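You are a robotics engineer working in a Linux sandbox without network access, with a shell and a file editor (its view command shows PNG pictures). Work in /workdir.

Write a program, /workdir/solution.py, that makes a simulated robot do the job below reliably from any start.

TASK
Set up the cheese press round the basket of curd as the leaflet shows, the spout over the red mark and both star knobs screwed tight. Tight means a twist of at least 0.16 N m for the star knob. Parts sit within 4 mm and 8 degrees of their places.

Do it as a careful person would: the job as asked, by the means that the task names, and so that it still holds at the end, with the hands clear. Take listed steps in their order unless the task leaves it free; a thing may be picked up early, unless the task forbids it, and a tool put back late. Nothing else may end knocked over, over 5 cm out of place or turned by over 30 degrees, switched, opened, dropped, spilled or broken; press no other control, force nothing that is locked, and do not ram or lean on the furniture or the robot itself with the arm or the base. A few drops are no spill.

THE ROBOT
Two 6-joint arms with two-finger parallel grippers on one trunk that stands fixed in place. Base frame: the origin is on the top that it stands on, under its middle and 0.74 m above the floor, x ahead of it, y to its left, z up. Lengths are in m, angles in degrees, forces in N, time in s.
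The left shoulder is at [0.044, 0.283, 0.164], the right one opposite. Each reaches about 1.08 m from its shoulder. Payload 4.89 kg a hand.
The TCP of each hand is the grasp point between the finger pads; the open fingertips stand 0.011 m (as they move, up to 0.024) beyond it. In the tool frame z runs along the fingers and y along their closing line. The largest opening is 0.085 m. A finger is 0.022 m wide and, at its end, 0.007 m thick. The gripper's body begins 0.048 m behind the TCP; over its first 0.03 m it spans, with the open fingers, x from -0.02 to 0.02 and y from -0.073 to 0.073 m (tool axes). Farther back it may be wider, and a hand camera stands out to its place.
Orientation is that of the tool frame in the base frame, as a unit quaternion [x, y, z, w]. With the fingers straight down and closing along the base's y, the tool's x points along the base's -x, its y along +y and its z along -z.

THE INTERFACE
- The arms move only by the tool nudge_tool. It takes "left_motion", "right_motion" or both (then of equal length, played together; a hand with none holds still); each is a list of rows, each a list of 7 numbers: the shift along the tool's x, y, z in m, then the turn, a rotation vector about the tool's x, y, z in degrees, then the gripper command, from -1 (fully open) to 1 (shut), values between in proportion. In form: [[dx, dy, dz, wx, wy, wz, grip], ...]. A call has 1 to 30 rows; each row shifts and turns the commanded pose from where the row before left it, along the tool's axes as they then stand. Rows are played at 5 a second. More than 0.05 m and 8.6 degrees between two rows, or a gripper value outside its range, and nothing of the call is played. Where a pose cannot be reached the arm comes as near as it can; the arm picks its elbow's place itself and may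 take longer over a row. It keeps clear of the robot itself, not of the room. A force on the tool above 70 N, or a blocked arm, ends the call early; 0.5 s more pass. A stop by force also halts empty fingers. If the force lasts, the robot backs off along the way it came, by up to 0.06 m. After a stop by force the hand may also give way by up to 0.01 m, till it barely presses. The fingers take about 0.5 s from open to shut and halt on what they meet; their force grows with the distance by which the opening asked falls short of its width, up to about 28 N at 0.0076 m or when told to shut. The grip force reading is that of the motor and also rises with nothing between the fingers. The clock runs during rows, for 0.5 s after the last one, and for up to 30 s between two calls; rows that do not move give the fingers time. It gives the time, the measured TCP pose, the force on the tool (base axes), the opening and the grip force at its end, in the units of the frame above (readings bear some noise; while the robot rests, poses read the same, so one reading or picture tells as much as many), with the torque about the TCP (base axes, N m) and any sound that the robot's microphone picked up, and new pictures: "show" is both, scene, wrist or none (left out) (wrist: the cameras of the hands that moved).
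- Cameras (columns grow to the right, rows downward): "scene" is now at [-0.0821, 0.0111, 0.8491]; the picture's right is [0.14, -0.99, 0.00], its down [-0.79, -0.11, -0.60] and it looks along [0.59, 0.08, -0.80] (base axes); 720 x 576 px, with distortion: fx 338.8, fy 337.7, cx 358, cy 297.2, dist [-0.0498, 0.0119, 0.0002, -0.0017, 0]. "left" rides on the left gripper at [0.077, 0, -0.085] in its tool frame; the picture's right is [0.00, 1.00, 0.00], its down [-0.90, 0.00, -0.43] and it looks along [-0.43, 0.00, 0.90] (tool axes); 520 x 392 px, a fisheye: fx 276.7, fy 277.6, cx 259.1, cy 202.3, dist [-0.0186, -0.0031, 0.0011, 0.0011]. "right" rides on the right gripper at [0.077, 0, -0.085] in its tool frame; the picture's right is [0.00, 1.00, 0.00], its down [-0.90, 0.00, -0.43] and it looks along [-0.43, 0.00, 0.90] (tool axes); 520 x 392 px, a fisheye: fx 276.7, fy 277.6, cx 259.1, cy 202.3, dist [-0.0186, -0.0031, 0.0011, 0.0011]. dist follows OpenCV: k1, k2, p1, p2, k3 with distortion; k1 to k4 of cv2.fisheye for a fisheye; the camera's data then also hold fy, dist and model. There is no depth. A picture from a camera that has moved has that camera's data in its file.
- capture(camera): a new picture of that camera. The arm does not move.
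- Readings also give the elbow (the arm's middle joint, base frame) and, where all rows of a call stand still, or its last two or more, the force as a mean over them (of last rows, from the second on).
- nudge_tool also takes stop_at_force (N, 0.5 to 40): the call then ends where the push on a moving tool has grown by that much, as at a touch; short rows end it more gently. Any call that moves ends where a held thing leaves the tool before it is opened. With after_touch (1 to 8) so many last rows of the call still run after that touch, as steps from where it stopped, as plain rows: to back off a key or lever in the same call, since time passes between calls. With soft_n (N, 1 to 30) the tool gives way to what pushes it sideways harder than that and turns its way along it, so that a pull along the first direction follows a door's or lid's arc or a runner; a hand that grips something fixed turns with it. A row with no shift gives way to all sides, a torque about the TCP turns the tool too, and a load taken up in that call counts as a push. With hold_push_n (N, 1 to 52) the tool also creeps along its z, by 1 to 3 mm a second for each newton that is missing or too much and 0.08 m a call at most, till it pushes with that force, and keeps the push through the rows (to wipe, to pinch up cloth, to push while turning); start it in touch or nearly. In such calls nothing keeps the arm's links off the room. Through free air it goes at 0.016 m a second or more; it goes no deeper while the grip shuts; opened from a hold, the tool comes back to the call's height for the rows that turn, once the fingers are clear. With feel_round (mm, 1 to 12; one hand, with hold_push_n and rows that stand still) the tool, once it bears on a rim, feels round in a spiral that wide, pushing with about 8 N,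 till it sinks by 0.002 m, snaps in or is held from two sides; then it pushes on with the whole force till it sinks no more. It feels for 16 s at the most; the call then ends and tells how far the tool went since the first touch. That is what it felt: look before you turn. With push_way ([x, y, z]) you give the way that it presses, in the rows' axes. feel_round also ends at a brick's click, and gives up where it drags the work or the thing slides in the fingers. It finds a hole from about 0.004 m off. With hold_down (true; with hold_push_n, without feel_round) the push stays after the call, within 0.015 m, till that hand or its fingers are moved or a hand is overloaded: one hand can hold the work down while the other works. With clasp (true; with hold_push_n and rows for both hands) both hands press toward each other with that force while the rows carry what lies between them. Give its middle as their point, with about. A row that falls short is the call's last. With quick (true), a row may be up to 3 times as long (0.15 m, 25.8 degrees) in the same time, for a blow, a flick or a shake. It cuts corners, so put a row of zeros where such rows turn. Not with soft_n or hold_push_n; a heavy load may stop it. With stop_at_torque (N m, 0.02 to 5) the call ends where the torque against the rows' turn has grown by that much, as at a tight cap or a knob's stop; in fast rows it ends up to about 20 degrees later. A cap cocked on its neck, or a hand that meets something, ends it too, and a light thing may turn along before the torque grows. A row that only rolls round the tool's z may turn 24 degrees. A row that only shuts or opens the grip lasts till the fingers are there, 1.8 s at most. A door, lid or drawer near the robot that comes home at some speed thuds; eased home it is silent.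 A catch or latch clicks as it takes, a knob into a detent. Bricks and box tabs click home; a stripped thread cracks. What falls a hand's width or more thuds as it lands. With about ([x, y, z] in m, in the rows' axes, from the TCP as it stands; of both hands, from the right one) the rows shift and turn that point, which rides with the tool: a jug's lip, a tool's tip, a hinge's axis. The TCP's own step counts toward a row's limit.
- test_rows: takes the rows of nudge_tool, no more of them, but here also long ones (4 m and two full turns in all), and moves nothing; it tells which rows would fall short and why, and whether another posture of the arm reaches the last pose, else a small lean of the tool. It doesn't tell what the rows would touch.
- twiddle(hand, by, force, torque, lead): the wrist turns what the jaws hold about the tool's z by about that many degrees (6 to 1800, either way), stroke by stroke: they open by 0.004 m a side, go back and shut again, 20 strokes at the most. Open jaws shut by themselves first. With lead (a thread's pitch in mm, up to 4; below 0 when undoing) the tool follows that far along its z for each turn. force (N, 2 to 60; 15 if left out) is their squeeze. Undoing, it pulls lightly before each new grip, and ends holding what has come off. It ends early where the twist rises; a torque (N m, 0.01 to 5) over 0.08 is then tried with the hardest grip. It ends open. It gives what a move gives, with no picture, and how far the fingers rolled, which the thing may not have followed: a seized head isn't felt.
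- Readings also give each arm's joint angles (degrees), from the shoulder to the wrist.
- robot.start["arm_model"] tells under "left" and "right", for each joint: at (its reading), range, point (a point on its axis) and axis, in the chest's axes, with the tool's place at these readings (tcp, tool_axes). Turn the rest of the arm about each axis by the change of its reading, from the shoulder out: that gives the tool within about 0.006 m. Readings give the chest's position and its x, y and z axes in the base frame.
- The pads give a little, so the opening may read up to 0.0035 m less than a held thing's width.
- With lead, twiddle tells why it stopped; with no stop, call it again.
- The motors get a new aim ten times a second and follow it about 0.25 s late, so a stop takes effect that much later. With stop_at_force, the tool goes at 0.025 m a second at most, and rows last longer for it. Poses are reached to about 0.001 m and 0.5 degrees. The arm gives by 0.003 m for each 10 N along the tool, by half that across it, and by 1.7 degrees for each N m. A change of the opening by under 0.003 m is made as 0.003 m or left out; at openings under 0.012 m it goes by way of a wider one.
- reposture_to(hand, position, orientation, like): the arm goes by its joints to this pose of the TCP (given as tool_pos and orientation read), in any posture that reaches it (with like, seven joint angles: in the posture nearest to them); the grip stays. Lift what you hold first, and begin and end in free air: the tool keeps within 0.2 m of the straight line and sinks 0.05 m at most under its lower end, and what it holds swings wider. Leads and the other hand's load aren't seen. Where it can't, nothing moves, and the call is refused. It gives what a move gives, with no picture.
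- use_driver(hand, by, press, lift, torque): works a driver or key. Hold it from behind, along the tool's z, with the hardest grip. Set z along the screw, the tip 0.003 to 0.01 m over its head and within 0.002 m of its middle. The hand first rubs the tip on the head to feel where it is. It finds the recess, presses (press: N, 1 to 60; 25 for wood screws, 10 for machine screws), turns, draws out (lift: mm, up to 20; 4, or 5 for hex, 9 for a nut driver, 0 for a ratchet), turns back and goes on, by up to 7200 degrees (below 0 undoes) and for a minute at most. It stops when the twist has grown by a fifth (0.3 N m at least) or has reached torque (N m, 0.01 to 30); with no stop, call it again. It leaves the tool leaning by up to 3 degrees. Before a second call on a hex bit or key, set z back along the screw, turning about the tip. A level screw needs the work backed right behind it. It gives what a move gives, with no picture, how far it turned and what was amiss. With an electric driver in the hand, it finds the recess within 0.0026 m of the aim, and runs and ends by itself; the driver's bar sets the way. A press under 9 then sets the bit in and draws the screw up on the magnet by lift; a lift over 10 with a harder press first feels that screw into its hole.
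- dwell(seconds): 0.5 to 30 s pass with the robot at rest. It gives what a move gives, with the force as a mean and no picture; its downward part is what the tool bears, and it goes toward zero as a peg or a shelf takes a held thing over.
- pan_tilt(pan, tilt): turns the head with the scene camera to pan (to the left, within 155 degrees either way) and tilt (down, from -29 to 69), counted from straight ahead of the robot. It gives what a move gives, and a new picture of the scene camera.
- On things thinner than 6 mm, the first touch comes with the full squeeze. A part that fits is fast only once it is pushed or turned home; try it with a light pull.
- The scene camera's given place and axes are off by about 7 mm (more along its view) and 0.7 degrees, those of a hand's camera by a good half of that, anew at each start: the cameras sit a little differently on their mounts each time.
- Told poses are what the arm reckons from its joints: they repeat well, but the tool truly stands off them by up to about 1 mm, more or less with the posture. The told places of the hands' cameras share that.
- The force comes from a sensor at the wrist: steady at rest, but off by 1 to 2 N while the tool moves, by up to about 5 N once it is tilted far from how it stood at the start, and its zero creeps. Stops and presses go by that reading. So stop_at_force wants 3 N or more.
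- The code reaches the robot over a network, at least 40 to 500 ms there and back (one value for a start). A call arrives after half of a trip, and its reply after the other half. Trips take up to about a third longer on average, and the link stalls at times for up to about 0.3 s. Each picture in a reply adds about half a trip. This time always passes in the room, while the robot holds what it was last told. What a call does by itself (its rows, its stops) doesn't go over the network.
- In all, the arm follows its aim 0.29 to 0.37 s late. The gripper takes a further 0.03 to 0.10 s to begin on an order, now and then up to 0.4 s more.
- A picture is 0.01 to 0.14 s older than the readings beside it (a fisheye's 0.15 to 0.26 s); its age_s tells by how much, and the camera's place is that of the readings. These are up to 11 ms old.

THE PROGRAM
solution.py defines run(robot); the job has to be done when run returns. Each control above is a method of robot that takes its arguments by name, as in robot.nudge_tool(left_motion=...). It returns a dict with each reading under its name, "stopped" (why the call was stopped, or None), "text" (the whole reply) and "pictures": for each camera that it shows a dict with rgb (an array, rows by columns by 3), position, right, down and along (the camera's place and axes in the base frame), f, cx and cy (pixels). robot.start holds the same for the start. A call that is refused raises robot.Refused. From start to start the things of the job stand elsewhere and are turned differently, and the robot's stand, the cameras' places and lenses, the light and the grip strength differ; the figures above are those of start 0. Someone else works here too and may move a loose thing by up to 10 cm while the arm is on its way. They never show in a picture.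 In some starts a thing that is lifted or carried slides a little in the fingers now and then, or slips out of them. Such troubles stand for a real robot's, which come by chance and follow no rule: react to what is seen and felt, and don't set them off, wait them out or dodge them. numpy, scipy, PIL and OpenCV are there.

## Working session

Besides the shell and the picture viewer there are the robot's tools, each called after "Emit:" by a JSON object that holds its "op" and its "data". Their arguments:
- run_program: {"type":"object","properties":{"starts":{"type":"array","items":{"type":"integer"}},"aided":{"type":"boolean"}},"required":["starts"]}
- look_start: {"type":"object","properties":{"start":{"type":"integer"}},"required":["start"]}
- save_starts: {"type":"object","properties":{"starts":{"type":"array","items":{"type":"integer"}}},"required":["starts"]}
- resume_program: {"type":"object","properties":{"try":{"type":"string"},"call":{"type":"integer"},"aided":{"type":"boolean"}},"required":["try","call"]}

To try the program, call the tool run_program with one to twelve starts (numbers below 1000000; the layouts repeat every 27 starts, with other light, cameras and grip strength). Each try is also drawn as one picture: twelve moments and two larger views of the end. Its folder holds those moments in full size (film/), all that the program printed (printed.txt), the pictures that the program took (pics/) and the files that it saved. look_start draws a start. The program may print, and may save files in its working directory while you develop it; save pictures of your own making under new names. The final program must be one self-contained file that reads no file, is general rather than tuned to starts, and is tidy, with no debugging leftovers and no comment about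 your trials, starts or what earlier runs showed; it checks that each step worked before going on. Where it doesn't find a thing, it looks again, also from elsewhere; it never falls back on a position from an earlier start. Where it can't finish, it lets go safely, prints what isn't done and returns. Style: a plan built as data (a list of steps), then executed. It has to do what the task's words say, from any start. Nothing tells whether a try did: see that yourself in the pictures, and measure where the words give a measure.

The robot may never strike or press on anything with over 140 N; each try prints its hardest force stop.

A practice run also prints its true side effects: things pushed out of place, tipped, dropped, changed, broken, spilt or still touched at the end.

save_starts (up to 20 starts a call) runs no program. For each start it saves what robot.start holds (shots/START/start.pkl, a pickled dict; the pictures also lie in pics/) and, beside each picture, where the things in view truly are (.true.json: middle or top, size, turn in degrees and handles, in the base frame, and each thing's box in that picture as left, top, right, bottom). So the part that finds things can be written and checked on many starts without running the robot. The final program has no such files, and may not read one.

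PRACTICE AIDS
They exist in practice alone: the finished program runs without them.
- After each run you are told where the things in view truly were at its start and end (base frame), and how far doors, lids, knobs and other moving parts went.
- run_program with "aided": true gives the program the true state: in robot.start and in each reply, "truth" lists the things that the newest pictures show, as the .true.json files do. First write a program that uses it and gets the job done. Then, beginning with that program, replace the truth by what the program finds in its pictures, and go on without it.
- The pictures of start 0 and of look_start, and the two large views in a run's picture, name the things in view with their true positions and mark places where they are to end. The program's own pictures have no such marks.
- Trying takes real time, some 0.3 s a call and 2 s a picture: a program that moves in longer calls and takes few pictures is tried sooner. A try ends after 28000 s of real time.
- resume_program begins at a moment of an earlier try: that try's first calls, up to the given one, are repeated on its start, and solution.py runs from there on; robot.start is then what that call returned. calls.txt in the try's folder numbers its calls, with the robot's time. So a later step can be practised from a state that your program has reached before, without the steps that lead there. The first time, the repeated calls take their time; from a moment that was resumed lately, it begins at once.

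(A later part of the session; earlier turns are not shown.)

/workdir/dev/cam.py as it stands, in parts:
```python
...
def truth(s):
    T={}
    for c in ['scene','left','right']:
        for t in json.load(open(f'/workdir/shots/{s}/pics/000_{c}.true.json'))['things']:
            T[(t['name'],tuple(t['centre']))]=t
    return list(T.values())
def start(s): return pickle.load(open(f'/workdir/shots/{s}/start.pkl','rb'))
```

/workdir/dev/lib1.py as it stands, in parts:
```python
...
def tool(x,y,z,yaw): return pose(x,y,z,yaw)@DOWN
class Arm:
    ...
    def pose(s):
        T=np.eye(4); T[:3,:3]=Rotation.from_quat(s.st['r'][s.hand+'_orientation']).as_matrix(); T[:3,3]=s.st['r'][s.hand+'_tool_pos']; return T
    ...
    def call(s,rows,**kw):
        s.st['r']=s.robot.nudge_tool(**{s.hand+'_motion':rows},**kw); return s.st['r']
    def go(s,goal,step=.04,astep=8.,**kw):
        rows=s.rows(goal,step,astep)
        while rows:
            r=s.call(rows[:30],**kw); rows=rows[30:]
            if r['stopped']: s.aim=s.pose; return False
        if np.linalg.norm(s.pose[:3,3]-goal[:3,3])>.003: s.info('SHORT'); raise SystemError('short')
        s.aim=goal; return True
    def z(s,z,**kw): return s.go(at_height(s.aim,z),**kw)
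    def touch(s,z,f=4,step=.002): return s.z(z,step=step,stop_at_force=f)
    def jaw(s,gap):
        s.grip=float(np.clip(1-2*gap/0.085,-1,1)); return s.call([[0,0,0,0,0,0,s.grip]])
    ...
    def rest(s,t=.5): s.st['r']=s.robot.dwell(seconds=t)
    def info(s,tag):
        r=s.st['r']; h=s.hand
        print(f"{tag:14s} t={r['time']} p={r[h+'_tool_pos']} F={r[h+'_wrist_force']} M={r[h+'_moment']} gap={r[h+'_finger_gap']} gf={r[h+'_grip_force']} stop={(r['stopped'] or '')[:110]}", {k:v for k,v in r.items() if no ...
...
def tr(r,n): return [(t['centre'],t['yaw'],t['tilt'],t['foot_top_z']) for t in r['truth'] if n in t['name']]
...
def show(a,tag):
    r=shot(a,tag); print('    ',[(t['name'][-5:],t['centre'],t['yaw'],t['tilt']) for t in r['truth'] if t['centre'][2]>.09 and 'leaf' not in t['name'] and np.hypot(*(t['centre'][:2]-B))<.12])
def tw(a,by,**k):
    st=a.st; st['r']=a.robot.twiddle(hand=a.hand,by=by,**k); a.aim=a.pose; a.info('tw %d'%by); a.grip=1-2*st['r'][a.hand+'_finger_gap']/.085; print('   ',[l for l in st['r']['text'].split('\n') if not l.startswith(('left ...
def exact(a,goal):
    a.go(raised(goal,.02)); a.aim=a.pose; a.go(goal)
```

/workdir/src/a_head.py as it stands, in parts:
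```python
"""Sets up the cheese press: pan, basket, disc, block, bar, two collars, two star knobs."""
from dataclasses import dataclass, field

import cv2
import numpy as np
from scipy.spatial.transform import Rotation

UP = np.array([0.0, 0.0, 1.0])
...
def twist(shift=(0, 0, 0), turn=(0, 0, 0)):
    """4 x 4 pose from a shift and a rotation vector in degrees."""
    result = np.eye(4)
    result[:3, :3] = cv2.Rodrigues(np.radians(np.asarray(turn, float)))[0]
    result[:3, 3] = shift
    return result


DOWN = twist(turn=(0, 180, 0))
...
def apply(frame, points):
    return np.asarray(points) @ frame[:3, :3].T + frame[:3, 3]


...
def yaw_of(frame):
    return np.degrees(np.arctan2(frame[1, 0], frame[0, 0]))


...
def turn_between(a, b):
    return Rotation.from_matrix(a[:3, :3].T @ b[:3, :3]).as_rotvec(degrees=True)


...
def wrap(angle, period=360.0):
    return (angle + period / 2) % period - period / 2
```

Emit:
{"op": "resume_program", "data": {"try": "015_start19", "call": 259, "aided": true}}

```text
start 19: the program ran to its end; ended at 616 s after 20 calls; force stops 0; side effects: none; picture: runs/016_start19/film.png
truly, at the start (base frame, m): cheese press base middle [0.482, 0.092, 0.096], turned 103.0 degrees; whey pan middle [0.62, -0.242, 0.027], turned -176.0 degrees; curd basket middle [0.472, -0.268, 0.061], turned 94.0 degrees; pressing disc middle [0.627, 0.353, 0.039], turned 95.0 degrees; pressing block middle [0.528, 0.345, 0.041], turned 95.0 degrees; cross bar middle [0.532, 0.475, 0.034], turned -175.0 degrees; thrust collar middle [0.513, -0.144, 0.025], turned 94.0 degrees; thrust collar middle [0.443, -0.149, 0.025], turned 94.0 degrees; star knob middle [0.446, 0.308, 0.028], turned 95.0 degrees; star knob middle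 [0.44, 0.377, 0.028], turned 95.0 degrees; cheese press left board middle [0.548, -0.217, 0.014], turned 94.0 degrees; cheese press right board middle [0.538, 0.401, 0.012], turned 95.0 degrees; cheese press leaflet middle [0.227, 0.067, 0.133], turned 91.0 degrees
truly, at the end (base frame, m): cheese press base middle [0.483, 0.092, 0.096], turned 103.0 degrees; whey pan middle [0.497, 0.095, 0.038], turned 103.0 degrees; curd basket middle [0.482, 0.092, 0.076], turned 11.0 degrees; pressing disc middle [0.482, 0.091, 0.104], turned 95.0 degrees; pressing block middle [0.483, 0.092, 0.118], turned 96.0 degrees; cross bar middle [0.482, 0.091, 0.153], turned -77.0 degrees; thrust collar middle [0.462, 0.184, 0.172], turned 95.0 degrees; thrust collar middle [0.504, 0.0, 0.172], turned 94.0 degrees; star knob middle [0.462, 0.184, 0.197], turned 60.0 degrees; star knob middle [0.504, -0.001, 0.195], turned 60.0 degrees; cheese press leaflet middle [0.252, 0.079, 0.133], turned 85.0 degrees; cheese press left board middle [0.548, -0.217, 0.014], turned 94.0 degrees
 0), (' disc', [0.483, 0.091, 0.104], 95.0, 0), ('block', [0.483, 0.092, 0.118], 96.0, 0), ('s bar', [0.482, 0.092, 0.153], -77.0, 0), ('ollar', [0.462, 0.185, 0.172], 95.0, 0), ('ollar', [0.504, 0.0, 0.172], 94.0, 0), (' knob', [0.462, 0.185, 0.197], 60.0, 0), (' knob', [0.504, -0.001, 0.203], 0.0, 0)]
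turn           t=497.8 p=[0.5036, -0.001, 0.2211] F=[-4.9, 3.4, 3.8] M=[0.04, -0.1, 0.03] gap=0.0344 gf=22.6 stop= {}
     [(' base', [0.483, 0.092, 0.096], 103.0, 0), (' disc', [0.483, 0.091, 0.104], 95.0, 0), ('block', [0.483, 0.092, 0.118], 96.0, 0), ('s bar', [0.482, 0.092, 0.153], -77.0, 0), ('ollar', [0.462, 0.185, 0.172], 95.0, 0), ('ollar', [0.504, 0.0, 0.172], 94.0, 0), (' knob', [0.462, 0.185, 0.197], 60.0, 0), (' knob', [0.504, -0.001, 0.202], -90.0, 0)]
pull           t=499.1 p=[0.5036, -0.001, 0.2211] F=[-4.5, 3.2, 1.9] M=[0.01, -0.11, 0.02] gap=0.0344 gf=22.5 stop=stopped in row 2 (left hand): the force on the tool changed by as much as was asked; the commanded pose now li {}
     [(' base', [0.483, 0.092, 0.096], 103.0, 0), (' disc', [0.483, 0.091, 0.104], 95.0, 0), ('block', [0.483, 0.092, 0.118], 96.0, 0), ('s bar', [0.482, 0.092, 0.153], -77.0, 0), ('ollar', [0.462, 0.185, 0.172], 95.0, 0), ('ollar', [0.504, 0.0, 0.172], 95.0, 0), (' knob', [0.462, 0.185, 0.197], 60.0, 0), (' knob', [0.504, -0.001, 0.202], -90.0, 0)]
tw 1800        t=562.8 p=[0.5047, -0.0004, 0.2176] F=[-0.4, -0.4, -0.2] M=[0.04, -0.04, -0.02] gap=0.0516 gf=0.1 stop= {'fingers rolled': 930.0, 'strokes': 6}
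    ['fingers rolled: 930.0', 'strokes: 6'] 179.99816642504172
     [(' base', [0.483, 0.092, 0.096], 103.0, 0), (' disc', [0.482, 0.091, 0.104], 95.0, 0), ('block', [0.483, 0.092, 0.118], 96.0, 0), ('s bar', [0.482, 0.091, 0.153], -77.0, 0), ('ollar', [0.462, 0.185, 0.172], 95.0, 0), ('ollar', [0.504, 0.0, 0.172], 94.0, 0), (' knob', [0.462, 0.184, 0.197], 60.0, 0), (' knob', [0.504, -0.001, 0.198], 60.0, 0)]
tw 720         t=616.1 p=[0.5043, -0.0004, 0.2162] F=[-0.2, -0.8, 0.0] M=[0.11, -0.01, -0.02] gap=0.0516 gf=0.1 stop= {'fingers rolled': 720.0, 'strokes': 5}
    ['fingers rolled: 720.0', 'strokes: 5'] 179.8835680339392
     [(' base', [0.483, 0.092, 0.096], 103.0, 0), (' disc', [0.482, 0.091, 0.104], 95.0, 0), ('block', [0.483, 0.092, 0.118], 96.0, 0), ('s bar', [0.482, 0.091, 0.153], -77.0, 0), ('ollar', [0.462, 0.184, 0.172], 95.0, 0), ('ollar', [0.504, 0.0, 0.172], 94.0, 0), (' knob', [0.462, 0.184, 0.197], 60.0, 0), (' knob', [0.504, -0.001, 0.195], 60.0, 0)]
```

```bash
cd /workdir; R=$(ls runs | tail -1); echo $R; cut -c1-460 runs/$R/printed.txt; tail -3 runs/$R/calls.txt
```

```text
016_start19
hover          t=486.7 p=[0.5045, -0.0017, 0.2294] F=[-0.1, -0.2, 0.2] M=[0.04, 0.0, 0.0] gap=0.0344 gf=22.6 stop= {}
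on             t=489.4 p=[0.5044, -0.0016, 0.2218] F=[-0.1, -0.5, 1.1] M=[0.07, -0.03, -0.02] gap=0.0344 gf=22.7 stop=stopped in row 10 (left hand): the force on the tool changed by as much as was asked; the commanded pose now l {}
     [(' base', [0.482, 0.093, 0.096], 104.0, 0), (' disc', [0.482, 0.092, 0.104], 95.0, 0), ('block', [0.482, 0.093, 0.118], 96.0, 0), ('s bar', [0.482, 0.092, 0.153], -76.0, 0), ('ollar', [0.46, 0.185, 0.172], 96.0, 0), ('ollar', [0.504, 0.001, 0.172], 95.0, 0), (' knob', [0.46, 0.185, 0.197], 60.0, 0), (' knob', [0.505, -0.003, 0.203], 180.0, 0)]
soft           t=491.4 p=[0.5044, -0.0016, 0.2218] F=[-0.3, -0.5, 3.1] M=[0.12, -0.02, -0.02] gap=0.0344 gf=22.7 stop= {}
     [(' base', [0.482, 0.093, 0.096], 104.0, 0), (' disc', [0.482, 0.092, 0.104], 95.0, 0), ('block', [0.482, 0.093, 0.118], 96.0, 0), ('s bar', [0.482, 0.092, 0.153], -76.0, 0), ('ollar', [0.46, 0.185, 0.172], 96.0, 0), ('ollar', [0.504, 0.001, 0.172], 95.0, 0), (' knob', [0.46, 0.185, 0.197], 60.0, 0), (' knob', [0.505, -0.003, 0.203], 180.0, 0)]
turn           t=493.5 p=[0.5044, -0.0024, 0.2219] F=[-1.2, 0.2, 5.3] M=[0.04, 0.0, 0.01] gap=0.0344 gf=22.5 stop= {}
     [(' base', [0.482, 0.093, 0.096], 104.0, 0), (' disc', [0.482, 0.092, 0.104], 95.0, 0), ('block', [0.482, 0.093, 0.118], 96.0, 0), ('s bar', [0.482, 0.092, 0.153], -76.0, 0), ('ollar', [0.46, 0.185, 0.172], 96.0, 0), ('ollar', [0.504, 0.001, 0.172], 95.0, 0), (' knob', [0.46, 0.185, 0.197], 60.0, 0), (' knob', [0.503, -0.003, 0.203], 90.0, 0)]
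turn           t=495.6 p=[0.505, -0.0013, 0.2214] F=[1.5, 2.5, 3.2] M=[0.06, -0.02, 0.02] gap=0.0344 gf=22.7 stop= {}
     [(' base', [0.483, 0.092, 0.096], 103.0, 0), (' disc', [0.483, 0.091, 0.104], 95.0, 0), ('block', [0.483, 0.092, 0.118], 96.0, 0), ('s bar', [0.482, 0.092, 0.153], -77.0, 0), ('ollar', [0.462, 0.185, 0.172], 95.0, 0), ('ollar', [0.504, 0.0, 0.172], 94.0, 0), (' knob', [0.462, 0.185, 0.197], 60.0, 0), (' knob', [0.504, -0.001, 0.203], 0.0, 0)]
turn           t=497.8 p=[0.5036, -0.001, 0.2211] F=[-4.9, 3.4, 3.8] M=[0.04, -0.1, 0.03] gap=0.0344 gf=22.6 stop= {}
     [(' base', [0.483, 0.092, 0.096], 103.0, 0), (' disc', [0.483, 0.091, 0.104], 95.0, 0), ('block', [0.483, 0.092, 0.118], 96.0, 0), ('s bar', [0.482, 0.092, 0.153], -77.0, 0), ('ollar', [0.462, 0.185, 0.172], 95.0, 0), ('ollar', [0.504, 0.0, 0.172], 94.0, 0), (' knob', [0.462, 0.185, 0.197], 60.0, 0), (' knob', [0.504, -0.001, 0.202], -90.0, 0)]
pull           t=499.1 p=[0.5036, -0.001, 0.2211] F=[-4.5, 3.2, 1.9] M=[0.01, -0.11, 0.02] gap=0.0344 gf=22.5 stop=stopped in row 2 (left hand): the force on the tool changed by as much as was asked; the commanded pose now li {}
     [(' base', [0.483, 0.092, 0.096], 103.0, 0), (' disc', [0.483, 0.091, 0.104], 95.0, 0), ('block', [0.483, 0.092, 0.118], 96.0, 0), ('s bar', [0.482, 0.092, 0.153], -77.0, 0), ('ollar', [0.462, 0.185, 0.172], 95.0, 0), ('ollar', [0.504, 0.0, 0.172], 95.0, 0), (' knob', [0.462, 0.185, 0.197], 60.0, 0), (' knob', [0.504, -0.001, 0.202], -90.0, 0)]
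tw 1800        t=562.8 p=[0.5047, -0.0004, 0.2176] F=[-0.4, -0.4, -0.2] M=[0.04, -0.04, -0.02] gap=0.0516 gf=0.1 stop= {'fingers rolled': 930.0, 'strokes': 6}
    ['fingers rolled: 930.0', 'strokes: 6'] 179.99816642504172
     [(' base', [0.483, 0.092, 0.096], 103.0, 0), (' disc', [0.482, 0.091, 0.104], 95.0, 0), ('block', [0.483, 0.092, 0.118], 96.0, 0), ('s bar', [0.482, 0.091, 0.153], -77.0, 0), ('ollar', [0.462, 0.185, 0.172], 95.0, 0), ('ollar', [0.504, 0.0, 0.172], 94.0, 0), (' knob', [0.462, 0.184, 0.197], 60.0, 0), (' knob', [0.504, -0.001, 0.198], 60.0, 0)]
tw 720         t=616.1 p=[0.5043, -0.0004, 0.2162] F=[-0.2, -0.8, 0.0] M=[0.11, -0.01, -0.02] gap=0.0516 gf=0.1 stop= {'fingers rolled': 720.0, 'strokes': 5}
    ['fingers rolled: 720.0', 'strokes: 5'] 179.8835680339392
     [(' base', [0.483, 0.092, 0.096], 103.0, 0), (' disc', [0.482, 0.091, 0.104], 95.0, 0), ('block', [0.483, 0.092, 0.118], 96.0, 0), ('s bar', [0.482, 0.091, 0.153], -77.0, 0), ('ollar', [0.462, 0.184, 0.172], 95.0, 0), ('ollar', [0.504, 0.0, 0.172], 94.0, 0), (' knob', [0.462, 0.184, 0.197], 60.0, 0), (' knob', [0.504, -0.001, 0.195], 60.0, 0)]
277 562.9 s capture
278 616.1 s twiddle
279 616.2 s capture
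```

```bash
cd /workdir; cat > dev/e12.py <<'EOF'
def run(robot):
    st={'r':robot.start}
    a=L=Arm(robot,'left',st); R=Arm(robot,'right',st)
    P=pose(.4830,.0918,0,103.2)
    a.go(tool(*a.pose[:3,3],90)); a.go(tool(*a.pose[:3,3],0))
    tw(a,420,lead=1.5,torque=.25)
    a.jaw(.055); a.z(.26); exact(a,tool(.4617,.1843,.25,0)); a.touch(.2155); a.info('at 1')
    tw(a,900,lead=1.5,torque=.25); tw(a,720,lead=1.5,torque=.25)
    def probe():
        a.jaw(0); a.rest(); a.info('grip')
        for k in range(6):
            a.call([[0,0,0,0,0,2,1]]*2); a.rest(); a.info('probe'); 
            if abs(st['r']['left_moment'][2])>.2: break
        show(a,'probe'); a.jaw(.055); a.aim=a.pose
    probe()
    a.z(.26); exact(a,tool(.5043,-.0004,.25,0)); a.touch(.214); a.info('at 2')
    tw(a,720,lead=1.5,torque=.25); probe(); a.z(.3); show(a,'end')
EOF
cat src/a_head.py dev/lib1.py dev/e12.py > solution.py
```

```text
(no output)
```

Emit:
{"op": "resume_program", "data": {"try": "016_start19", "call": 278, "aided": true}}

```text
start 19: the program ran to its end; ended at 785 s after 33 calls; force stops 0; side effects: none; picture: runs/017_start19/film.png
truly, at the start (base frame, m): cheese press base middle [0.482, 0.092, 0.096], turned 103.0 degrees; whey pan middle [0.62, -0.242, 0.027], turned -176.0 degrees; curd basket middle [0.472, -0.268, 0.061], turned 94.0 degrees; pressing disc middle [0.627, 0.353, 0.039], turned 95.0 degrees; pressing block middle [0.528, 0.345, 0.041], turned 95.0 degrees; cross bar middle [0.532, 0.475, 0.034], turned -175.0 degrees; thrust collar middle [0.513, -0.144, 0.025], turned 94.0 degrees; thrust collar middle [0.443, -0.149, 0.025], turned 94.0 degrees; star knob middle [0.446, 0.308, 0.028], turned 95.0 degrees; star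 knob middle [0.44, 0.377, 0.028], turned 95.0 degrees; cheese press left board middle [0.548, -0.217, 0.014], turned 94.0 degrees; cheese press right board middle [0.538, 0.401, 0.012], turned 95.0 degrees; cheese press leaflet middle [0.227, 0.067, 0.133], turned 91.0 degrees
truly, at the end (base frame, m): cheese press base middle [0.482, 0.092, 0.096], turned 103.0 degrees; whey pan middle [0.496, 0.095, 0.038], turned 103.0 degrees; curd basket middle [0.482, 0.092, 0.076], turned 11.0 degrees; pressing disc middle [0.482, 0.091, 0.104], turned 95.0 degrees; pressing block middle [0.482, 0.092, 0.118], turned 95.0 degrees; cross bar middle [0.482, 0.091, 0.153], turned -77.0 degrees; thrust collar middle [0.462, 0.184, 0.172], turned 95.0 degrees; thrust collar middle [0.504, -0.001, 0.172], turned 94.0 degrees; star knob middle [0.461, 0.184, 0.194], turned 60.0 degrees; star knob middle [0.504, -0.001, 0.194], turned 42.0 degrees; cheese press leaflet middle [0.252, 0.079, 0.133], turned 85.0 degrees; cheese press left board middle [0.548, -0.217, 0.014], turned 94.0 degrees
, 0.185, 0.172], 95.0, 0), ('ollar', [0.504, -0.001, 0.172], 94.0, 0), (' knob', [0.461, 0.184, 0.194], 60.0, 0), (' knob', [0.504, -0.001, 0.194], 44.0, 0)]
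grip           t=750.9 p=[0.4622, 0.1846, 0.215] F=[-0.9, -0.8, 0.3] M=[0.11, -0.11, -0.02] gap=0.0344 gf=23.3 stop= {}
probe          t=753.2 p=[0.4624, 0.1846, 0.215] F=[0.1, -1.8, 0.4] M=[0.11, -0.08, 0.86] gap=0.0352 gf=23.3 stop= {}
     [(' base', [0.482, 0.092, 0.096], 103.0, 0), (' disc', [0.482, 0.091, 0.104], 95.0, 0), ('block', [0.482, 0.092, 0.118], 95.0, 0), ('s bar', [0.482, 0.091, 0.153], -77.0, 0), ('ollar', [0.462, 0.185, 0.172], 95.0, 0), ('ollar', [0.504, 0.0, 0.172], 94.0, 0), (' knob', [0.461, 0.184, 0.194], 59.0, 0), (' knob', [0.504, -0.001, 0.194], 44.0, 0)]
at 2           t=762.8 p=[0.5041, -0.0002, 0.2138] F=[-0.5, -0.5, 0.7] M=[0.05, -0.07, 0.0] gap=0.0552 gf=0.0 stop= {}
tw 720         t=776.1 p=[0.5039, -0.0005, 0.2132] F=[-0.3, -0.2, 0.3] M=[0.02, -0.03, -0.01] gap=0.0576 gf=0.1 stop=the twist at the wrist rose to the torque asked for {'fingers rolled': 6.0, 'strokes': 2}
    ['fingers rolled: 6.0', 'strokes: 2', 'stopped: the twist at the wrist rose to the torque asked for'] -14.932397977043136
     [(' base', [0.482, 0.092, 0.096], 103.0, 0), (' disc', [0.482, 0.091, 0.104], 95.0, 0), ('block', [0.482, 0.092, 0.118], 95.0, 0), ('s bar', [0.482, 0.091, 0.153], -77.0, 0), ('ollar', [0.462, 0.184, 0.172], 95.0, 0), ('ollar', [0.504, -0.001, 0.172], 94.0, 0), (' knob', [0.461, 0.184, 0.194], 60.0, 0), (' knob', [0.504, -0.001, 0.194], 44.0, 0)]
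grip           t=779.3 p=[0.504, -0.0005, 0.2135] F=[0.1, -0.1, 0.7] M=[0.05, 0.07, -0.02] gap=0.0348 gf=23.4 stop= {}
probe          t=781.6 p=[0.504, -0.0005, 0.2134] F=[-0.2, -0.7, 0.8] M=[0.11, -0.02, 0.21] gap=0.0348 gf=22.9 stop= {}
     [(' base', [0.482, 0.092, 0.096], 103.0, 0), (' disc', [0.482, 0.091, 0.104], 95.0, 0), ('block', [0.482, 0.092, 0.118], 95.0, 0), ('s bar', [0.482, 0.091, 0.153], -77.0, 0), ('ollar', [0.462, 0.184, 0.172], 95.0, 0), ('ollar', [0.504, -0.001, 0.172], 94.0, 0), (' knob', [0.461, 0.184, 0.194], 60.0, 0), (' knob', [0.504, -0.001, 0.194], 41.0, 0)]
     [(' base', [0.482, 0.092, 0.096], 103.0, 0), (' disc', [0.482, 0.091, 0.104], 95.0, 0), ('block', [0.482, 0.092, 0.118], 95.0, 0), ('s bar', [0.482, 0.091, 0.153], -77.0, 0), ('ollar', [0.462, 0.184, 0.172], 95.0, 0), ('ollar', [0.504, -0.001, 0.172], 94.0, 0), (' knob', [0.461, 0.184, 0.194], 60.0, 0), (' knob', [0.504, -0.001, 0.194], 42.0, 0)]
```

```bash
cd /workdir; R=$(ls runs | tail -1); echo $R; cut -c1-460 runs/$R/printed.txt; tail -3 runs/$R/calls.txt
```

```text
017_start19
tw 420         t=665.7 p=[0.5034, -0.0013, 0.2162] F=[-0.4, -0.1, -0.1] M=[0.01, -0.03, -0.02] gap=0.0588 gf=0.0 stop=the twist at the wrist rose to the torque asked for {'fingers rolled': 377.0, 'strokes': 5}
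    ['fingers rolled: 377.0', 'strokes: 5', 'stopped: the twist at the wrist rose to the torque asked for'] 12.74657901414281
     [(' base', [0.483, 0.092, 0.096], 103.0, 0), (' disc', [0.483, 0.091, 0.104], 94.0, 0), ('block', [0.483, 0.091, 0.118], 95.0, 0), ('s bar', [0.483, 0.091, 0.153], -77.0, 0), ('ollar', [0.463, 0.184, 0.172], 95.0, 0), ('ollar', [0.504, -0.001, 0.172], 94.0, 0), (' knob', [0.462, 0.184, 0.197], 59.0, 0), (' knob', [0.504, -0.001, 0.194], 44.0, 0)]
at 1           t=675.0 p=[0.4623, 0.1838, 0.2156] F=[-0.4, -0.5, 0.5] M=[0.05, -0.05, -0.01] gap=0.0548 gf=0.1 stop= {}
tw 900         t=735.1 p=[0.4623, 0.1846, 0.2145] F=[-0.6, -0.4, 0.5] M=[0.06, -0.09, -0.02] gap=0.0516 gf=0.0 stop=the twist at the wrist rose to the torque asked for {'fingers rolled': 701.0, 'strokes': 7}
    ['fingers rolled: 701.0', 'strokes: 7', 'stopped: the twist at the wrist rose to the torque asked for'] 1.833543018203751
     [(' base', [0.483, 0.092, 0.096], 103.0, 0), (' disc', [0.482, 0.091, 0.104], 94.0, 0), ('block', [0.482, 0.092, 0.118], 95.0, 0), ('s bar', [0.482, 0.091, 0.153], -77.0, 0), ('ollar', [0.462, 0.185, 0.172], 95.0, 0), ('ollar', [0.504, -0.001, 0.172], 94.0, 0), (' knob', [0.462, 0.184, 0.194], 62.0, 0), (' knob', [0.504, -0.001, 0.194], 44.0, 0)]
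tw 720         t=747.8 p=[0.4623, 0.1846, 0.2148] F=[-0.8, -0.6, 0.3] M=[0.08, -0.1, -0.02] gap=0.0516 gf=0.1 stop=the twist at the wrist rose to the torque asked for {'fingers rolled': 0.0, 'strokes': 2}
    ['fingers rolled: 0.0', 'strokes: 2', 'stopped: the twist at the wrist rose to the torque asked for'] 0.0
     [(' base', [0.482, 0.092, 0.096], 103.0, 0), (' disc', [0.482, 0.091, 0.104], 95.0, 0), ('block', [0.482, 0.092, 0.118], 95.0, 0), ('s bar', [0.482, 0.091, 0.153], -77.0, 0), ('ollar', [0.462, 0.185, 0.172], 95.0, 0), ('ollar', [0.504, -0.001, 0.172], 94.0, 0), (' knob', [0.461, 0.184, 0.194], 60.0, 0), (' knob', [0.504, -0.001, 0.194], 44.0, 0)]
grip           t=750.9 p=[0.4622, 0.1846, 0.215] F=[-0.9, -0.8, 0.3] M=[0.11, -0.11, -0.02] gap=0.0344 gf=23.3 stop= {}
probe          t=753.2 p=[0.4624, 0.1846, 0.215] F=[0.1, -1.8, 0.4] M=[0.11, -0.08, 0.86] gap=0.0352 gf=23.3 stop= {}
     [(' base', [0.482, 0.092, 0.096], 103.0, 0), (' disc', [0.482, 0.091, 0.104], 95.0, 0), ('block', [0.482, 0.092, 0.118], 95.0, 0), ('s bar', [0.482, 0.091, 0.153], -77.0, 0), ('ollar', [0.462, 0.185, 0.172], 95.0, 0), ('ollar', [0.504, 0.0, 0.172], 94.0, 0), (' knob', [0.461, 0.184, 0.194], 59.0, 0), (' knob', [0.504, -0.001, 0.194], 44.0, 0)]
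at 2           t=762.8 p=[0.5041, -0.0002, 0.2138] F=[-0.5, -0.5, 0.7] M=[0.05, -0.07, 0.0] gap=0.0552 gf=0.0 stop= {}
tw 720         t=776.1 p=[0.5039, -0.0005, 0.2132] F=[-0.3, -0.2, 0.3] M=[0.02, -0.03, -0.01] gap=0.0576 gf=0.1 stop=the twist at the wrist rose to the torque asked for {'fingers rolled': 6.0, 'strokes': 2}
    ['fingers rolled: 6.0', 'strokes: 2', 'stopped: the twist at the wrist rose to the torque asked for'] -14.932397977043136
     [(' base', [0.482, 0.092, 0.096], 103.0, 0), (' disc', [0.482, 0.091, 0.104], 95.0, 0), ('block', [0.482, 0.092, 0.118], 95.0, 0), ('s bar', [0.482, 0.091, 0.153], -77.0, 0), ('ollar', [0.462, 0.184, 0.172], 95.0, 0), ('ollar', [0.504, -0.001, 0.172], 94.0, 0), (' knob', [0.461, 0.184, 0.194], 60.0, 0), (' knob', [0.504, -0.001, 0.194], 44.0, 0)]
grip           t=779.3 p=[0.504, -0.0005, 0.2135] F=[0.1, -0.1, 0.7] M=[0.05, 0.07, -0.02] gap=0.0348 gf=23.4 stop= {}
probe          t=781.6 p=[0.504, -0.0005, 0.2134] F=[-0.2, -0.7, 0.8] M=[0.11, -0.02, 0.21] gap=0.0348 gf=22.9 stop= {}
     [(' base', [0.482, 0.092, 0.096], 103.0, 0), (' disc', [0.482, 0.091, 0.104], 95.0, 0), ('block', [0.482, 0.092, 0.118], 95.0, 0), ('s bar', [0.482, 0.091, 0.153], -77.0, 0), ('ollar', [0.462, 0.184, 0.172], 95.0, 0), ('ollar', [0.504, -0.001, 0.172], 94.0, 0), (' knob', [0.461, 0.184, 0.194], 60.0, 0), (' knob', [0.504, -0.001, 0.194], 41.0, 0)]
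     [(' base', [0.482, 0.092, 0.096], 103.0, 0), (' disc', [0.482, 0.091, 0.104], 95.0, 0), ('block', [0.482, 0.092, 0.118], 95.0, 0), ('s bar', [0.482, 0.091, 0.153], -77.0, 0), ('ollar', [0.462, 0.184, 0.172], 95.0, 0), ('ollar', [0.504, -0.001, 0.172], 94.0, 0), (' knob', [0.461, 0.184, 0.194], 60.0, 0), (' knob', [0.504, -0.001, 0.194], 42.0, 0)]
309 782.9 s nudge_tool
310 784.3 s nudge_tool
311 784.4 s capture
```

```bash
cd /workdir; cat > dev/e13.py <<'EOF'
def run(robot):
    st={'r':robot.start}
    a=L=Arm(robot,'left',st); R=Arm(robot,'right',st)
    def sweep(d,n,lim):
        for k in range(n):
            a.call([[0,0,d*.0015/360,0,0,d,1]]); a.rest(); r=st['r']
            s=f"{yaw_of(a.pose@DOWN):7.1f} Mz={r['left_moment'][2]:5.2f} F={r['left_wrist_force']} gap={r['left_finger_gap']} {r.get('heard','')}"
            if k%3==0 or abs(r['left_moment'][2])>lim: s+=str([t[1] for t in tr(robot.capture(camera='left'),'knob') if np.hypot(*(t[0][:2]-a.pose[:2,3]))<.02])
            print(s)
            if abs(r['left_moment'][2])>lim: break
        print()
    for c,y in (((.504,-.0005),-18),((.4622,.1846),0)):
        a.jaw(.055); a.z(.26); exact(a,tool(*c,.25,y)); a.touch(.217); a.jaw(0); a.info('grip')
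        sweep(-2,12,.9); sweep(2,25,.55); sweep(-1,10,.9); a.jaw(.055); a.aim=a.pose
EOF
cat src/a_head.py dev/lib1.py dev/e13.py > solution.py
```

```text
(no output)
```

Emit:
{"op": "resume_program", "data": {"try": "017_start19", "call": 310, "aided": true}}

```text
start 19: the program ran to its end; ended at 967 s after 190 calls; force stops 0; side effects: none; picture: runs/018_start19/film.png
truly, at the start (base frame, m): cheese press base middle [0.482, 0.092, 0.096], turned 103.0 degrees; whey pan middle [0.62, -0.242, 0.027], turned -176.0 degrees; curd basket middle [0.472, -0.268, 0.061], turned 94.0 degrees; pressing disc middle [0.627, 0.353, 0.039], turned 95.0 degrees; pressing block middle [0.528, 0.345, 0.041], turned 95.0 degrees; cross bar middle [0.532, 0.475, 0.034], turned -175.0 degrees; thrust collar middle [0.513, -0.144, 0.025], turned 94.0 degrees; thrust collar middle [0.443, -0.149, 0.025], turned 94.0 degrees; star knob middle [0.446, 0.308, 0.028], turned 95.0 degrees; star knob middle [0.44, 0.377, 0.028], turned 95.0 degrees; cheese press left board middle [0.548, -0.217, 0.014], turned 94.0 degrees; cheese press right board middle [0.538, 0.401, 0.012], turned 95.0 degrees; cheese press leaflet middle [0.227, 0.067, 0.133], turned 91.0 degrees
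truly, at the end (base frame, m): cheese press base middle [0.482, 0.092, 0.096], turned 103.0 degrees; whey pan middle [0.496, 0.095, 0.038], turned 103.0 degrees; curd basket middle [0.482, 0.092, 0.076], turned 11.0 degrees; pressing disc middle [0.482, 0.091, 0.104], turned 95.0 degrees; pressing block middle [0.482, 0.091, 0.118], turned 95.0 degrees; cross bar middle [0.482, 0.091, 0.153], turned -77.0 degrees; thrust collar middle [0.462, 0.184, 0.172], turned 95.0 degrees; thrust collar middle [0.504, -0.001, 0.172], turned 94.0 degrees; star knob middle [0.461, 0.184, 0.194], turned 66.0 degrees; star knob middle [0.504, -0.001, 0.194], turned 44.0 degrees; cheese press leaflet middle [0.252, 0.079, 0.133], turned 85.0 degrees; cheese press right board middle [0.538, 0.401, 0.012], turned 95.0 degrees; cheese press left board middle [0.548, -0.217, 0.014], turned 94.0 degrees
-24.6 Mz= 0.69 F=[0.3, -1.1, 0.6] gap=0.0348 [36.0]

  -24.5 Mz= 0.06 F=[0.0, -0.2, 0.6] gap=0.0348 [37.0]
  -24.2 Mz=-0.11 F=[0.0, -0.6, 0.5] gap=0.0348 
  -23.4 Mz=-0.26 F=[0.5, -0.4, 0.8] gap=0.0348 
  -22.3 Mz=-0.29 F=[0.3, -0.2, 0.8] gap=0.0348 [38.0]
  -21.3 Mz=-0.29 F=[0.1, -0.3, 0.8] gap=0.0348 
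  -20.3 Mz=-0.31 F=[0.2, -0.1, 0.7] gap=0.0348 
  -19.3 Mz=-0.30 F=[0.2, -0.4, 0.4] gap=0.0348 [41.0]
  -18.3 Mz=-0.29 F=[0.0, -0.3, 0.6] gap=0.0348 
  -17.2 Mz=-0.28 F=[0.3, 0.0, 0.5] gap=0.0348 
  -16.2 Mz=-0.27 F=[0.0, 0.0, 0.4] gap=0.0348 [44.0]

grip           t=887.8 p=[0.4623, 0.1846, 0.2181] F=[-0.8, -0.4, 3.4] M=[0.13, 0.01, -0.01] gap=0.0348 gf=22.3 stop= {}
    1.8 Mz=-0.30 F=[-0.9, 0.3, 3.4] gap=0.0348 [61.0]
    3.6 Mz=-0.31 F=[-0.7, 0.5, 3.2] gap=0.0348 
    5.5 Mz=-0.31 F=[-1.4, 0.7, 3.1] gap=0.0348 
    7.5 Mz=-0.30 F=[-0.9, 0.2, 3.2] gap=0.0348 [67.0]
    9.8 Mz=-0.27 F=[-0.7, 0.3, 3.6] gap=0.0348 
   11.7 Mz=-0.24 F=[-0.5, 0.6, 3.1] gap=0.0348 
   13.6 Mz=-0.22 F=[-1.5, 3.9, 3.3] gap=0.0348 [73.0]
   15.9 Mz=-0.20 F=[-0.7, 0.1, 2.9] gap=0.0348 
   17.7 Mz=-0.18 F=[-1.7, 3.5, 3.5] gap=0.0348 
   19.9 Mz=-0.15 F=[-1.5, 3.3, 3.9] gap=0.0348 [79.0]
   21.7 Mz=-0.13 F=[-1.5, 3.7, 3.5] gap=0.0348 
   24.1 Mz=-0.11 F=[-1.1, 3.5, 3.4] gap=0.0348 

   22.5 Mz= 0.08 F=[-1.1, 2.5, 3.1] gap=0.0348 [82.0]
   20.6 Mz= 0.11 F=[-1.1, 3.4, 3.9] gap=0.0348 
   18.4 Mz= 0.11 F=[-1.3, 2.8, 3.3] gap=0.0348 
   16.4 Mz= 0.13 F=[-1.4, 2.5, 3.3] gap=0.0348 [76.0]
   14.6 Mz= 0.17 F=[-0.9, 2.3, 1.1] gap=0.0348 
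   12.6 Mz= 0.17 F=[-0.2, -1.0, 0.3] gap=0.0348 
   10.6 Mz= 0.22 F=[0.0, -0.8, 0.7] gap=0.0348 [70.0]
    8.8 Mz= 0.24 F=[-0.4, -0.6, 0.4] gap=0.0348 
    6.7 Mz= 0.25 F=[-0.3, -0.8, 0.6] gap=0.0348 
    4.4 Mz= 0.19 F=[-0.6, -0.2, 0.9] gap=0.0348 [64.0]
    2.7 Mz= 0.28 F=[-0.2, -0.7, 0.3] gap=0.0348 
    0.7 Mz= 0.28 F=[-0.3, -0.7, 0.4] gap=0.0348 
   -0.9 Mz= 0.48 F=[0.7, -1.1, 0.6] gap=0.0348 [59.0]
   -2.5 Mz= 0.83 F=[0.5, -1.5, 0.9] gap=0.0352 [59.0]

   -2.5 Mz= 0.36 F=[-0.3, -1.0, 0.7] gap=0.0352 [59.0]
   -1.8 Mz= 0.08 F=[-0.4, -0.8, 0.9] gap=0.0352 
   -1.0 Mz=-0.12 F=[0.2, -0.2, 1.1] gap=0.0348 
   -0.5 Mz=-0.28 F=[3.2, 0.1, 0.7] gap=0.0348 [60.0]
    0.6 Mz=-0.29 F=[-0.1, -0.3, 0.8] gap=0.0348 
    1.6 Mz=-0.31 F=[-0.4, -0.3, 0.6] gap=0.0348 
    2.6 Mz=-0.30 F=[-0.2, 0.2, 0.8] gap=0.0348 [63.0]
    3.6 Mz=-0.30 F=[-0.4, 0.2, 0.4] gap=0.0348 
    4.7 Mz=-0.28 F=[-0.2, 0.2, 0.7] gap=0.0348 
    5.8 Mz=-0.28 F=[-0.6, 0.2, 0.6] gap=0.0348 [66.0]
```

```bash
cd /workdir; R=$(ls runs | tail -1); echo $R; cut -c1-160 runs/$R/printed.txt
```

```text
018_start19
grip           t=793.5 p=[0.504, -0.0008, 0.2181] F=[-0.8, -0.8, 2.9] M=[0.03, -0.1, -0.02] gap=0.0348 gf=22.7 stop= {}
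  -16.3 Mz=-0.28 F=[0.0, -0.3, 0.8] gap=0.0348 [43.0]
  -14.1 Mz=-0.27 F=[-0.1, 0.1, 1.0] gap=0.0348 
  -12.3 Mz=-0.22 F=[-0.4, -0.2, 0.1] gap=0.0348 
  -10.0 Mz=-0.20 F=[-0.9, -0.1, 0.6] gap=0.0348 [49.0]
   -8.4 Mz=-0.21 F=[-1.0, -0.7, 0.7] gap=0.0348 
   -6.0 Mz=-0.17 F=[-0.4, -0.2, 0.9] gap=0.0348 
   -4.2 Mz=-0.16 F=[-0.3, -0.4, 0.4] gap=0.0348 [55.0]
   -2.2 Mz=-0.12 F=[-0.5, -0.4, 0.2] gap=0.0348 
   -0.2 Mz=-0.11 F=[0.0, -0.5, 0.7] gap=0.0348 
    1.9 Mz=-0.08 F=[0.0, -0.5, 0.4] gap=0.0348 [61.0]
    4.0 Mz=-0.06 F=[0.4, -0.6, 1.0] gap=0.0348 
    6.0 Mz=-0.04 F=[-0.4, -0.1, 3.4] gap=0.0348 

    4.2 Mz= 0.03 F=[-0.8, -0.6, 2.9] gap=0.0348 [64.0]
    2.4 Mz= 0.04 F=[-1.1, 0.0, 3.3] gap=0.0348 
    0.5 Mz= 0.08 F=[-0.3, -0.3, 0.8] gap=0.0348 
   -1.6 Mz= 0.09 F=[-0.2, -0.3, 0.6] gap=0.0348 [58.0]
   -3.4 Mz= 0.10 F=[-0.2, -0.4, 1.0] gap=0.0348 
   -5.7 Mz= 0.11 F=[-0.3, -0.6, 1.0] gap=0.0348 
   -7.5 Mz= 0.15 F=[-0.3, -0.6, 0.9] gap=0.0348 [52.0]
   -9.5 Mz= 0.19 F=[-0.4, -0.8, 0.5] gap=0.0348 
  -11.4 Mz= 0.17 F=[-0.3, -0.6, 0.7] gap=0.0348 
  -13.3 Mz= 0.24 F=[-0.7, -0.5, 1.2] gap=0.0348 [47.0]
  -15.4 Mz= 0.23 F=[-0.6, -0.6, 0.6] gap=0.0348 
  -17.4 Mz= 0.23 F=[-0.5, -0.7, 0.9] gap=0.0344 
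  -19.2 Mz= 0.28 F=[-0.4, -0.4, 0.9] gap=0.0344 [41.0]
  -21.3 Mz= 0.29 F=[-0.2, -0.7, 0.6] gap=0.0344 
  -23.5 Mz= 0.31 F=[-0.3, -0.5, 0.8] gap=0.0344 
  -24.6 Mz= 0.69 F=[0.3, -1.1, 0.6] gap=0.0348 [36.0]

  -24.5 Mz= 0.06 F=[0.0, -0.2, 0.6] gap=0.0348 [37.0]
  -24.2 Mz=-0.11 F=[0.0, -0.6, 0.5] gap=0.0348 
  -23.4 Mz=-0.26 F=[0.5, -0.4, 0.8] gap=0.0348 
  -22.3 Mz=-0.29 F=[0.3, -0.2, 0.8] gap=0.0348 [38.0]
  -21.3 Mz=-0.29 F=[0.1, -0.3, 0.8] gap=0.0348 
  -20.3 Mz=-0.31 F=[0.2, -0.1, 0.7] gap=0.0348 
  -19.3 Mz=-0.30 F=[0.2, -0.4, 0.4] gap=0.0348 [41.0]
  -18.3 Mz=-0.29 F=[0.0, -0.3, 0.6] gap=0.0348 
  -17.2 Mz=-0.28 F=[0.3, 0.0, 0.5] gap=0.0348 
  -16.2 Mz=-0.27 F=[0.0, 0.0, 0.4] gap=0.0348 [44.0]

grip           t=887.8 p=[0.4623, 0.1846, 0.2181] F=[-0.8, -0.4, 3.4] M=[0.13, 0.01, -0.01] gap=0.0348 gf=22.3 stop= {}
    1.8 Mz=-0.30 F=[-0.9, 0.3, 3.4] gap=0.0348 [61.0]
    3.6 Mz=-0.31 F=[-0.7, 0.5, 3.2] gap=0.0348 
    5.5 Mz=-0.31 F=[-1.4, 0.7, 3.1] gap=0.0348 
    7.5 Mz=-0.30 F=[-0.9, 0.2, 3.2] gap=0.0348 [67.0]
    9.8 Mz=-0.27 F=[-0.7, 0.3, 3.6] gap=0.0348 
   11.7 Mz=-0.24 F=[-0.5, 0.6, 3.1] gap=0.0348 
   13.6 Mz=-0.22 F=[-1.5, 3.9, 3.3] gap=0.0348 [73.0]
   15.9 Mz=-0.20 F=[-0.7, 0.1, 2.9] gap=0.0348 
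   17.7 Mz=-0.18 F=[-1.7, 3.5, 3.5] gap=0.0348 
   19.9 Mz=-0.15 F=[-1.5, 3.3, 3.9] gap=0.0348 [79.0]
   21.7 Mz=-0.13 F=[-1.5, 3.7, 3.5] gap=0.0348 
   24.1 Mz=-0.11 F=[-1.1, 3.5, 3.4] gap=0.0348 

   22.5 Mz= 0.08 F=[-1.1, 2.5, 3.1] gap=0.0348 [82.0]
   20.6 Mz= 0.11 F=[-1.1, 3.4, 3.9] gap=0.0348 
   18.4 Mz= 0.11 F=[-1.3, 2.8, 3.3] gap=0.0348 
   16.4 Mz= 0.13 F=[-1.4, 2.5, 3.3] gap=0.0348 [76.0]
   14.6 Mz= 0.17 F=[-0.9, 2.3, 1.1] gap=0.0348 
   12.6 Mz= 0.17 F=[-0.2, -1.0, 0.3] gap=0.0348 
   10.6 Mz= 0.22 F=[0.0, -0.8, 0.7] gap=0.0348 [70.0]
    8.8 Mz= 0.24 F=[-0.4, -0.6, 0.4] gap=0.0348 
    6.7 Mz= 0.25 F=[-0.3, -0.8, 0.6] gap=0.0348 
    4.4 Mz= 0.19 F=[-0.6, -0.2, 0.9] gap=0.0348 [64.0]
    2.7 Mz= 0.28 F=[-0.2, -0.7, 0.3] gap=0.0348 
    0.7 Mz= 0.28 F=[-0.3, -0.7, 0.4] gap=0.0348 
   -0.9 Mz= 0.48 F=[0.7, -1.1, 0.6] gap=0.0348 [59.0]
   -2.5 Mz= 0.83 F=[0.5, -1.5, 0.9] gap=0.0352 [59.0]

   -2.5 Mz= 0.36 F=[-0.3, -1.0, 0.7] gap=0.0352 [59.0]
   -1.8 Mz= 0.08 F=[-0.4, -0.8, 0.9] gap=0.0352 
   -1.0 Mz=-0.12 F=[0.2, -0.2, 1.1] gap=0.0348 
   -0.5 Mz=-0.28 F=[3.2, 0.1, 0.7] gap=0.0348 [60.0]
    0.6 Mz=-0.29 F=[-0.1, -0.3, 0.8] gap=0.0348 
    1.6 Mz=-0.31 F=[-0.4, -0.3, 0.6] gap=0.0348 
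    2.6 Mz=-0.30 F=[-0.2, 0.2, 0.8] gap=0.0348 [63.0]
    3.6 Mz=-0.30 F=[-0.4, 0.2, 0.4] gap=0.0348 
    4.7 Mz=-0.28 F=[-0.2, 0.2, 0.7] gap=0.0348 
    5.8 Mz=-0.28 F=[-0.6, 0.2, 0.6] gap=0.0348 [66.0]
```

```bash
cd /workdir; cat > src/b_body.py <<'EOF'

# ---------------------------------------------------------------- the robot's body

SIDE = {"left": 1.0, "right": -1.0}
UPPER_ARM, FOREARM, WRIST, WRIST_OFFSET, HAND = 0.425, 0.392, 0.1, 0.134, 0.242
JOINT_LIMITS = np.array([(-168, 168), (-93, 110), (12, 160), (-64, 270), (-168, 168), (-170, 170)])
WIDE_OPEN = 0.085


def arm_base(hand):
    return np.array([0.06, 0.42 * SIDE[hand], 0.164])


def arm_axes(hand, heading):
    """Level directions ahead of an arm and toward its inner side."""
    c, s = np.cos(heading), np.sin(heading)
    return np.array([c, s, 0.0]), SIDE[hand] * np.array([s, -c, 0.0])


def joints_for(hand, tool):
    """The six elbow-up joint angles for a tool pose, or None where it is out of reach."""
    side, along = SIDE[hand], tool[:3, 2]
    wrist = tool[:3, 3] - HAND * along - arm_base(hand)
    radius = np.hypot(wrist[0], wrist[1])
    if radius < WRIST_OFFSET + 0.04:
        return None
    heading = np.arctan2(wrist[1], wrist[0]) + side * np.arcsin(WRIST_OFFSET / radius)
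    ahead, inward = arm_axes(hand, heading)
    link = side * np.cross(inward, along)
    link /= np.linalg.norm(link)
    out, up = (wrist - WRIST * link) @ ahead, wrist[2] - WRIST * link[2]
    bend = (out ** 2 + up ** 2 - UPPER_ARM ** 2 - FOREARM ** 2) / (2 * UPPER_ARM * FOREARM)
    elbow = np.arccos(np.clip(bend, -1, 1))
    lean = np.arctan2(out, up) - np.arctan2(FOREARM * np.sin(elbow), UPPER_ARM + FOREARM * np.cos(elbow))
    joints = np.degrees([-side * heading, lean, elbow,
                         lean + elbow - np.arctan2(link @ ahead, link[2]) + np.pi / 2,
                         np.arccos(inward @ along),
                         -side * np.arctan2(link @ tool[:3, 1], -link @ tool[:3, 0])])
    return joints if np.all((joints > JOINT_LIMITS[:, 0]) & (joints < JOINT_LIMITS[:, 1])) else None


def rod_of_balls(start, end, radius, count):
    """Rows of x, y, z, radius."""
    share = np.arange(count)[:, None] / max(count - 1, 1)
    return np.column_stack([np.multiply(start, 1 - share) + np.multiply(end, share), np.full(count, radius)])


def moved_balls(frame, balls):
    return np.column_stack([apply(frame, balls[:, :3]), balls[:, 3]])


def arm_balls(hand, joints, tool):
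    """Balls that fill an arm from its shoulder to its wrist."""
    ahead, inward = arm_axes(hand, -SIDE[hand] * np.radians(joints[0]))
    lean, slope = np.radians([joints[1], joints[1] + joints[2]])
    shoulder = arm_base(hand) + 0.138 * inward
    elbow = shoulder + UPPER_ARM * (np.sin(lean) * ahead + np.cos(lean) * UP)
    crook = elbow - 0.131 * inward
    cuff = crook + FOREARM * (np.sin(slope) * ahead + np.cos(slope) * UP)
    knuckle = cuff + 0.127 * inward
    wrist = tool[:3, 3] - HAND * tool[:3, 2]
    return np.vstack([rod_of_balls(arm_base(hand), shoulder + 0.02 * inward, 0.062, 6),
                      rod_of_balls(shoulder, elbow, 0.053, 20),
                      rod_of_balls(elbow + 0.01 * inward, crook, 0.06, 5),
                      rod_of_balls(crook, cuff, 0.043, 12),
                      rod_of_balls(cuff - 0.02 * inward, knuckle, 0.046, 5),
                      rod_of_balls(knuckle - 0.2 * (wrist - knuckle), wrist, 0.046, 4),
                      rod_of_balls(wrist - 0.03 * tool[:3, 2], wrist + 0.1 * tool[:3, 2], 0.046, 5)])


@lru_cache(maxsize=None)
def hand_balls(gap):
    """Balls that fill a gripper and its camera, in the tool frame."""
    balls = [rod_of_balls((0, 0, -0.14), (0, 0, -0.09), 0.043, 3),
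             rod_of_balls((-0.035, 0, -0.1), (0.077, 0, -0.09), 0.023, 5)]
    for side in (-1, 1):
        pad, knee = side * (gap / 2 + 0.005), side * (0.036 + gap / 5)
        for edge in (-0.006, 0.006):
            balls.append(rod_of_balls((edge, pad, 0.018), (edge, pad, -0.012), 0.006, 5))
        balls.append(rod_of_balls((0, pad + side * 0.008, -0.02), (0, knee, -0.05), 0.014, 4))
        balls.append(rod_of_balls((0, knee, -0.05), (0, side * 0.04, -0.085), 0.02, 3))
    return np.vstack(balls)


HEAD_POST = np.vstack([rod_of_balls((-0.03, 0, 0), (-0.07, 0, 0.85), 0.05, 20),
                       rod_of_balls((-0.03, 0, 0.1), (0.04, 0, 0.1), 0.045, 3)])


def room_between(balls, others):
    """The narrowest gap between two sets of balls."""
    return float((cdist(balls[:, :3], others[:, :3]) - balls[:, 3:] - others[:, 3]).min())


def sweep(hand, start, end, step=0.04, long_way=False):
    """Poses from start to end, going round the arm's base, one for each row of a move."""
    base = arm_base(hand)
    a, b = start[:3, 3] - base, end[:3, 3] - base
    swing = np.radians(wrap(np.degrees(np.arctan2(b[1], b[0]) - np.arctan2(a[1], a[0]))))
    spin = wrap(yaw_of(end) - yaw_of(start))
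    lean = turn_between(start, pose(yaw=-spin) @ end)
    spin -= 360 * np.sign(spin) * long_way
    length = np.linalg.norm(b - a) + 0.15 * abs(swing) * np.hypot(*a[:2])
    count = max(1, int(np.ceil(max(length / step, (abs(spin) + np.linalg.norm(lean)) / 8))))
    poses = []
    for share in np.arange(1, count + 1) / count:
        radius = np.hypot(*a[:2]) * (1 - share) + np.hypot(*b[:2]) * share
        heading = np.arctan2(a[1], a[0]) + swing * share
        frame = pose(yaw=spin * share) @ start @ twist(turn=lean * share)
        frame[:3, 3] = base + (radius * np.cos(heading), radius * np.sin(heading), a[2] + (b[2] - a[2]) * share)
        poses.append(frame)
    return poses

EOF
python - <<'EOF'
s=open('/workdir/src/a_head.py').read()
s=s.replace("from dataclasses import dataclass, field\n","from dataclasses import dataclass, field\nfrom functools import lru_cache\n").replace("from scipy.spatial.transform","from scipy.spatial.distance import cdist\nfrom scipy.spatial.transform")
open('/workdir/src/a_head.py','w').write(s)
EOF
cd dev; cat > t8.py <<'EOF'
exec(open('../src/a_head.py').read()+open('../src/b_body.py').read())
from cam import truth,start
def leaf():
    u,v=np.meshgrid(np.linspace(-.21,.21,29),np.linspace(0,1,16))
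    P=np.c_[u.ravel(),-0.0965+0.146*v.ravel(),0.263*v.ravel(),np.full(u.size,.002)]
    return P
LB=leaf()
def clear(h,T,L):
    q=joints_for(h,T)
    if q is None: return -1
    return room_between(np.vstack([arm_balls(h,q,T),moved_balls(T,hand_balls(.04))]),moved_balls(L,LB))
for s in range(27):
    T=truth(s); g=lambda n:[t for t in T if n in t['name']]
    lf=g('leaflet')[0]; L=pose(*lf['centre'][:2],0,lf['yaw']); b=g('base')[0]; Pp=pose(*b['centre'][:2],0,b['yaw'])
    out=[]
    for n,z in (('pan',.052),('basket',.104),('disc',.0645),('block',.07),('bar',.049),('collar',.042),('knob',.046)):
        for t in g(n):
            r=[]
            for h in SIDE:
                offs=[(0,0)] if n not in('pan','basket') else [(.05*np.cos(a),.05*np.sin(a)) for a in np.arange(8)*np.pi/4]
                r.append(max(min(clear(h,pose(t['centre'][0]+o[0],t['centre'][1]+o[1],zz,y)@DOWN,L) for zz in (z,.2)) for y in (0,90,-90) for o in offs))
            out.append(f"{n[:4]} "+'/'.join('  -' if x<-.5 else '%3d'%(x*1000) for x in r))
    r=[min(max(clear(h,Pp@pose(x,0,z,y)@DOWN,L) for y in (0,90,-90)) for x,z in ((.095,.19),(-.095,.19),(0,.06))) for h in SIDE]
    print('%2d'%s,' '.join(out),'press',np.round(np.array(r)*1000))
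EOF
python t8.py
```

```text
 0 pan  -3/157 bask  53/179 disc -49/  - bloc -26/  - bar -45/  - coll  21/153 coll  41/ 94 knob  -4/ 85 knob -21/ 46 press [ 27. 156.]
 1 pan  98/273 bask 143/243 disc   3/268 bloc  17/178 bar -12/  - coll 103/171 coll  93/104 knob  24/ 86 knob  10/ 99 press [ 65. 208.]
 2 pan  80/266 bask 104/228 disc -19/254 bloc -12/164 bar -42/  - coll  92/121 coll  60/ 61 knob  -7/ 74 knob -24/ 94 press [ 39. 198.]
 3 pan  81/278 bask 108/234 disc -15/250 bloc  -5/158 bar -35/  - coll  85/154 coll  84/ 88 knob   3/ 72 knob -15/ 73 press [ 51. 165.]Traceback (most recent call last):
  File "/workdir/dev/t8.py", line 14, in <module>
    lf=g('leaflet')[0]; L=pose(*lf['centre'][:2],0,lf['yaw']); b=g('base')[0]; Pp=pose(*b['centre'][:2],0,b['yaw'])
       ~~~~~~~~~~~~^^^
IndexError: list index out of range
```

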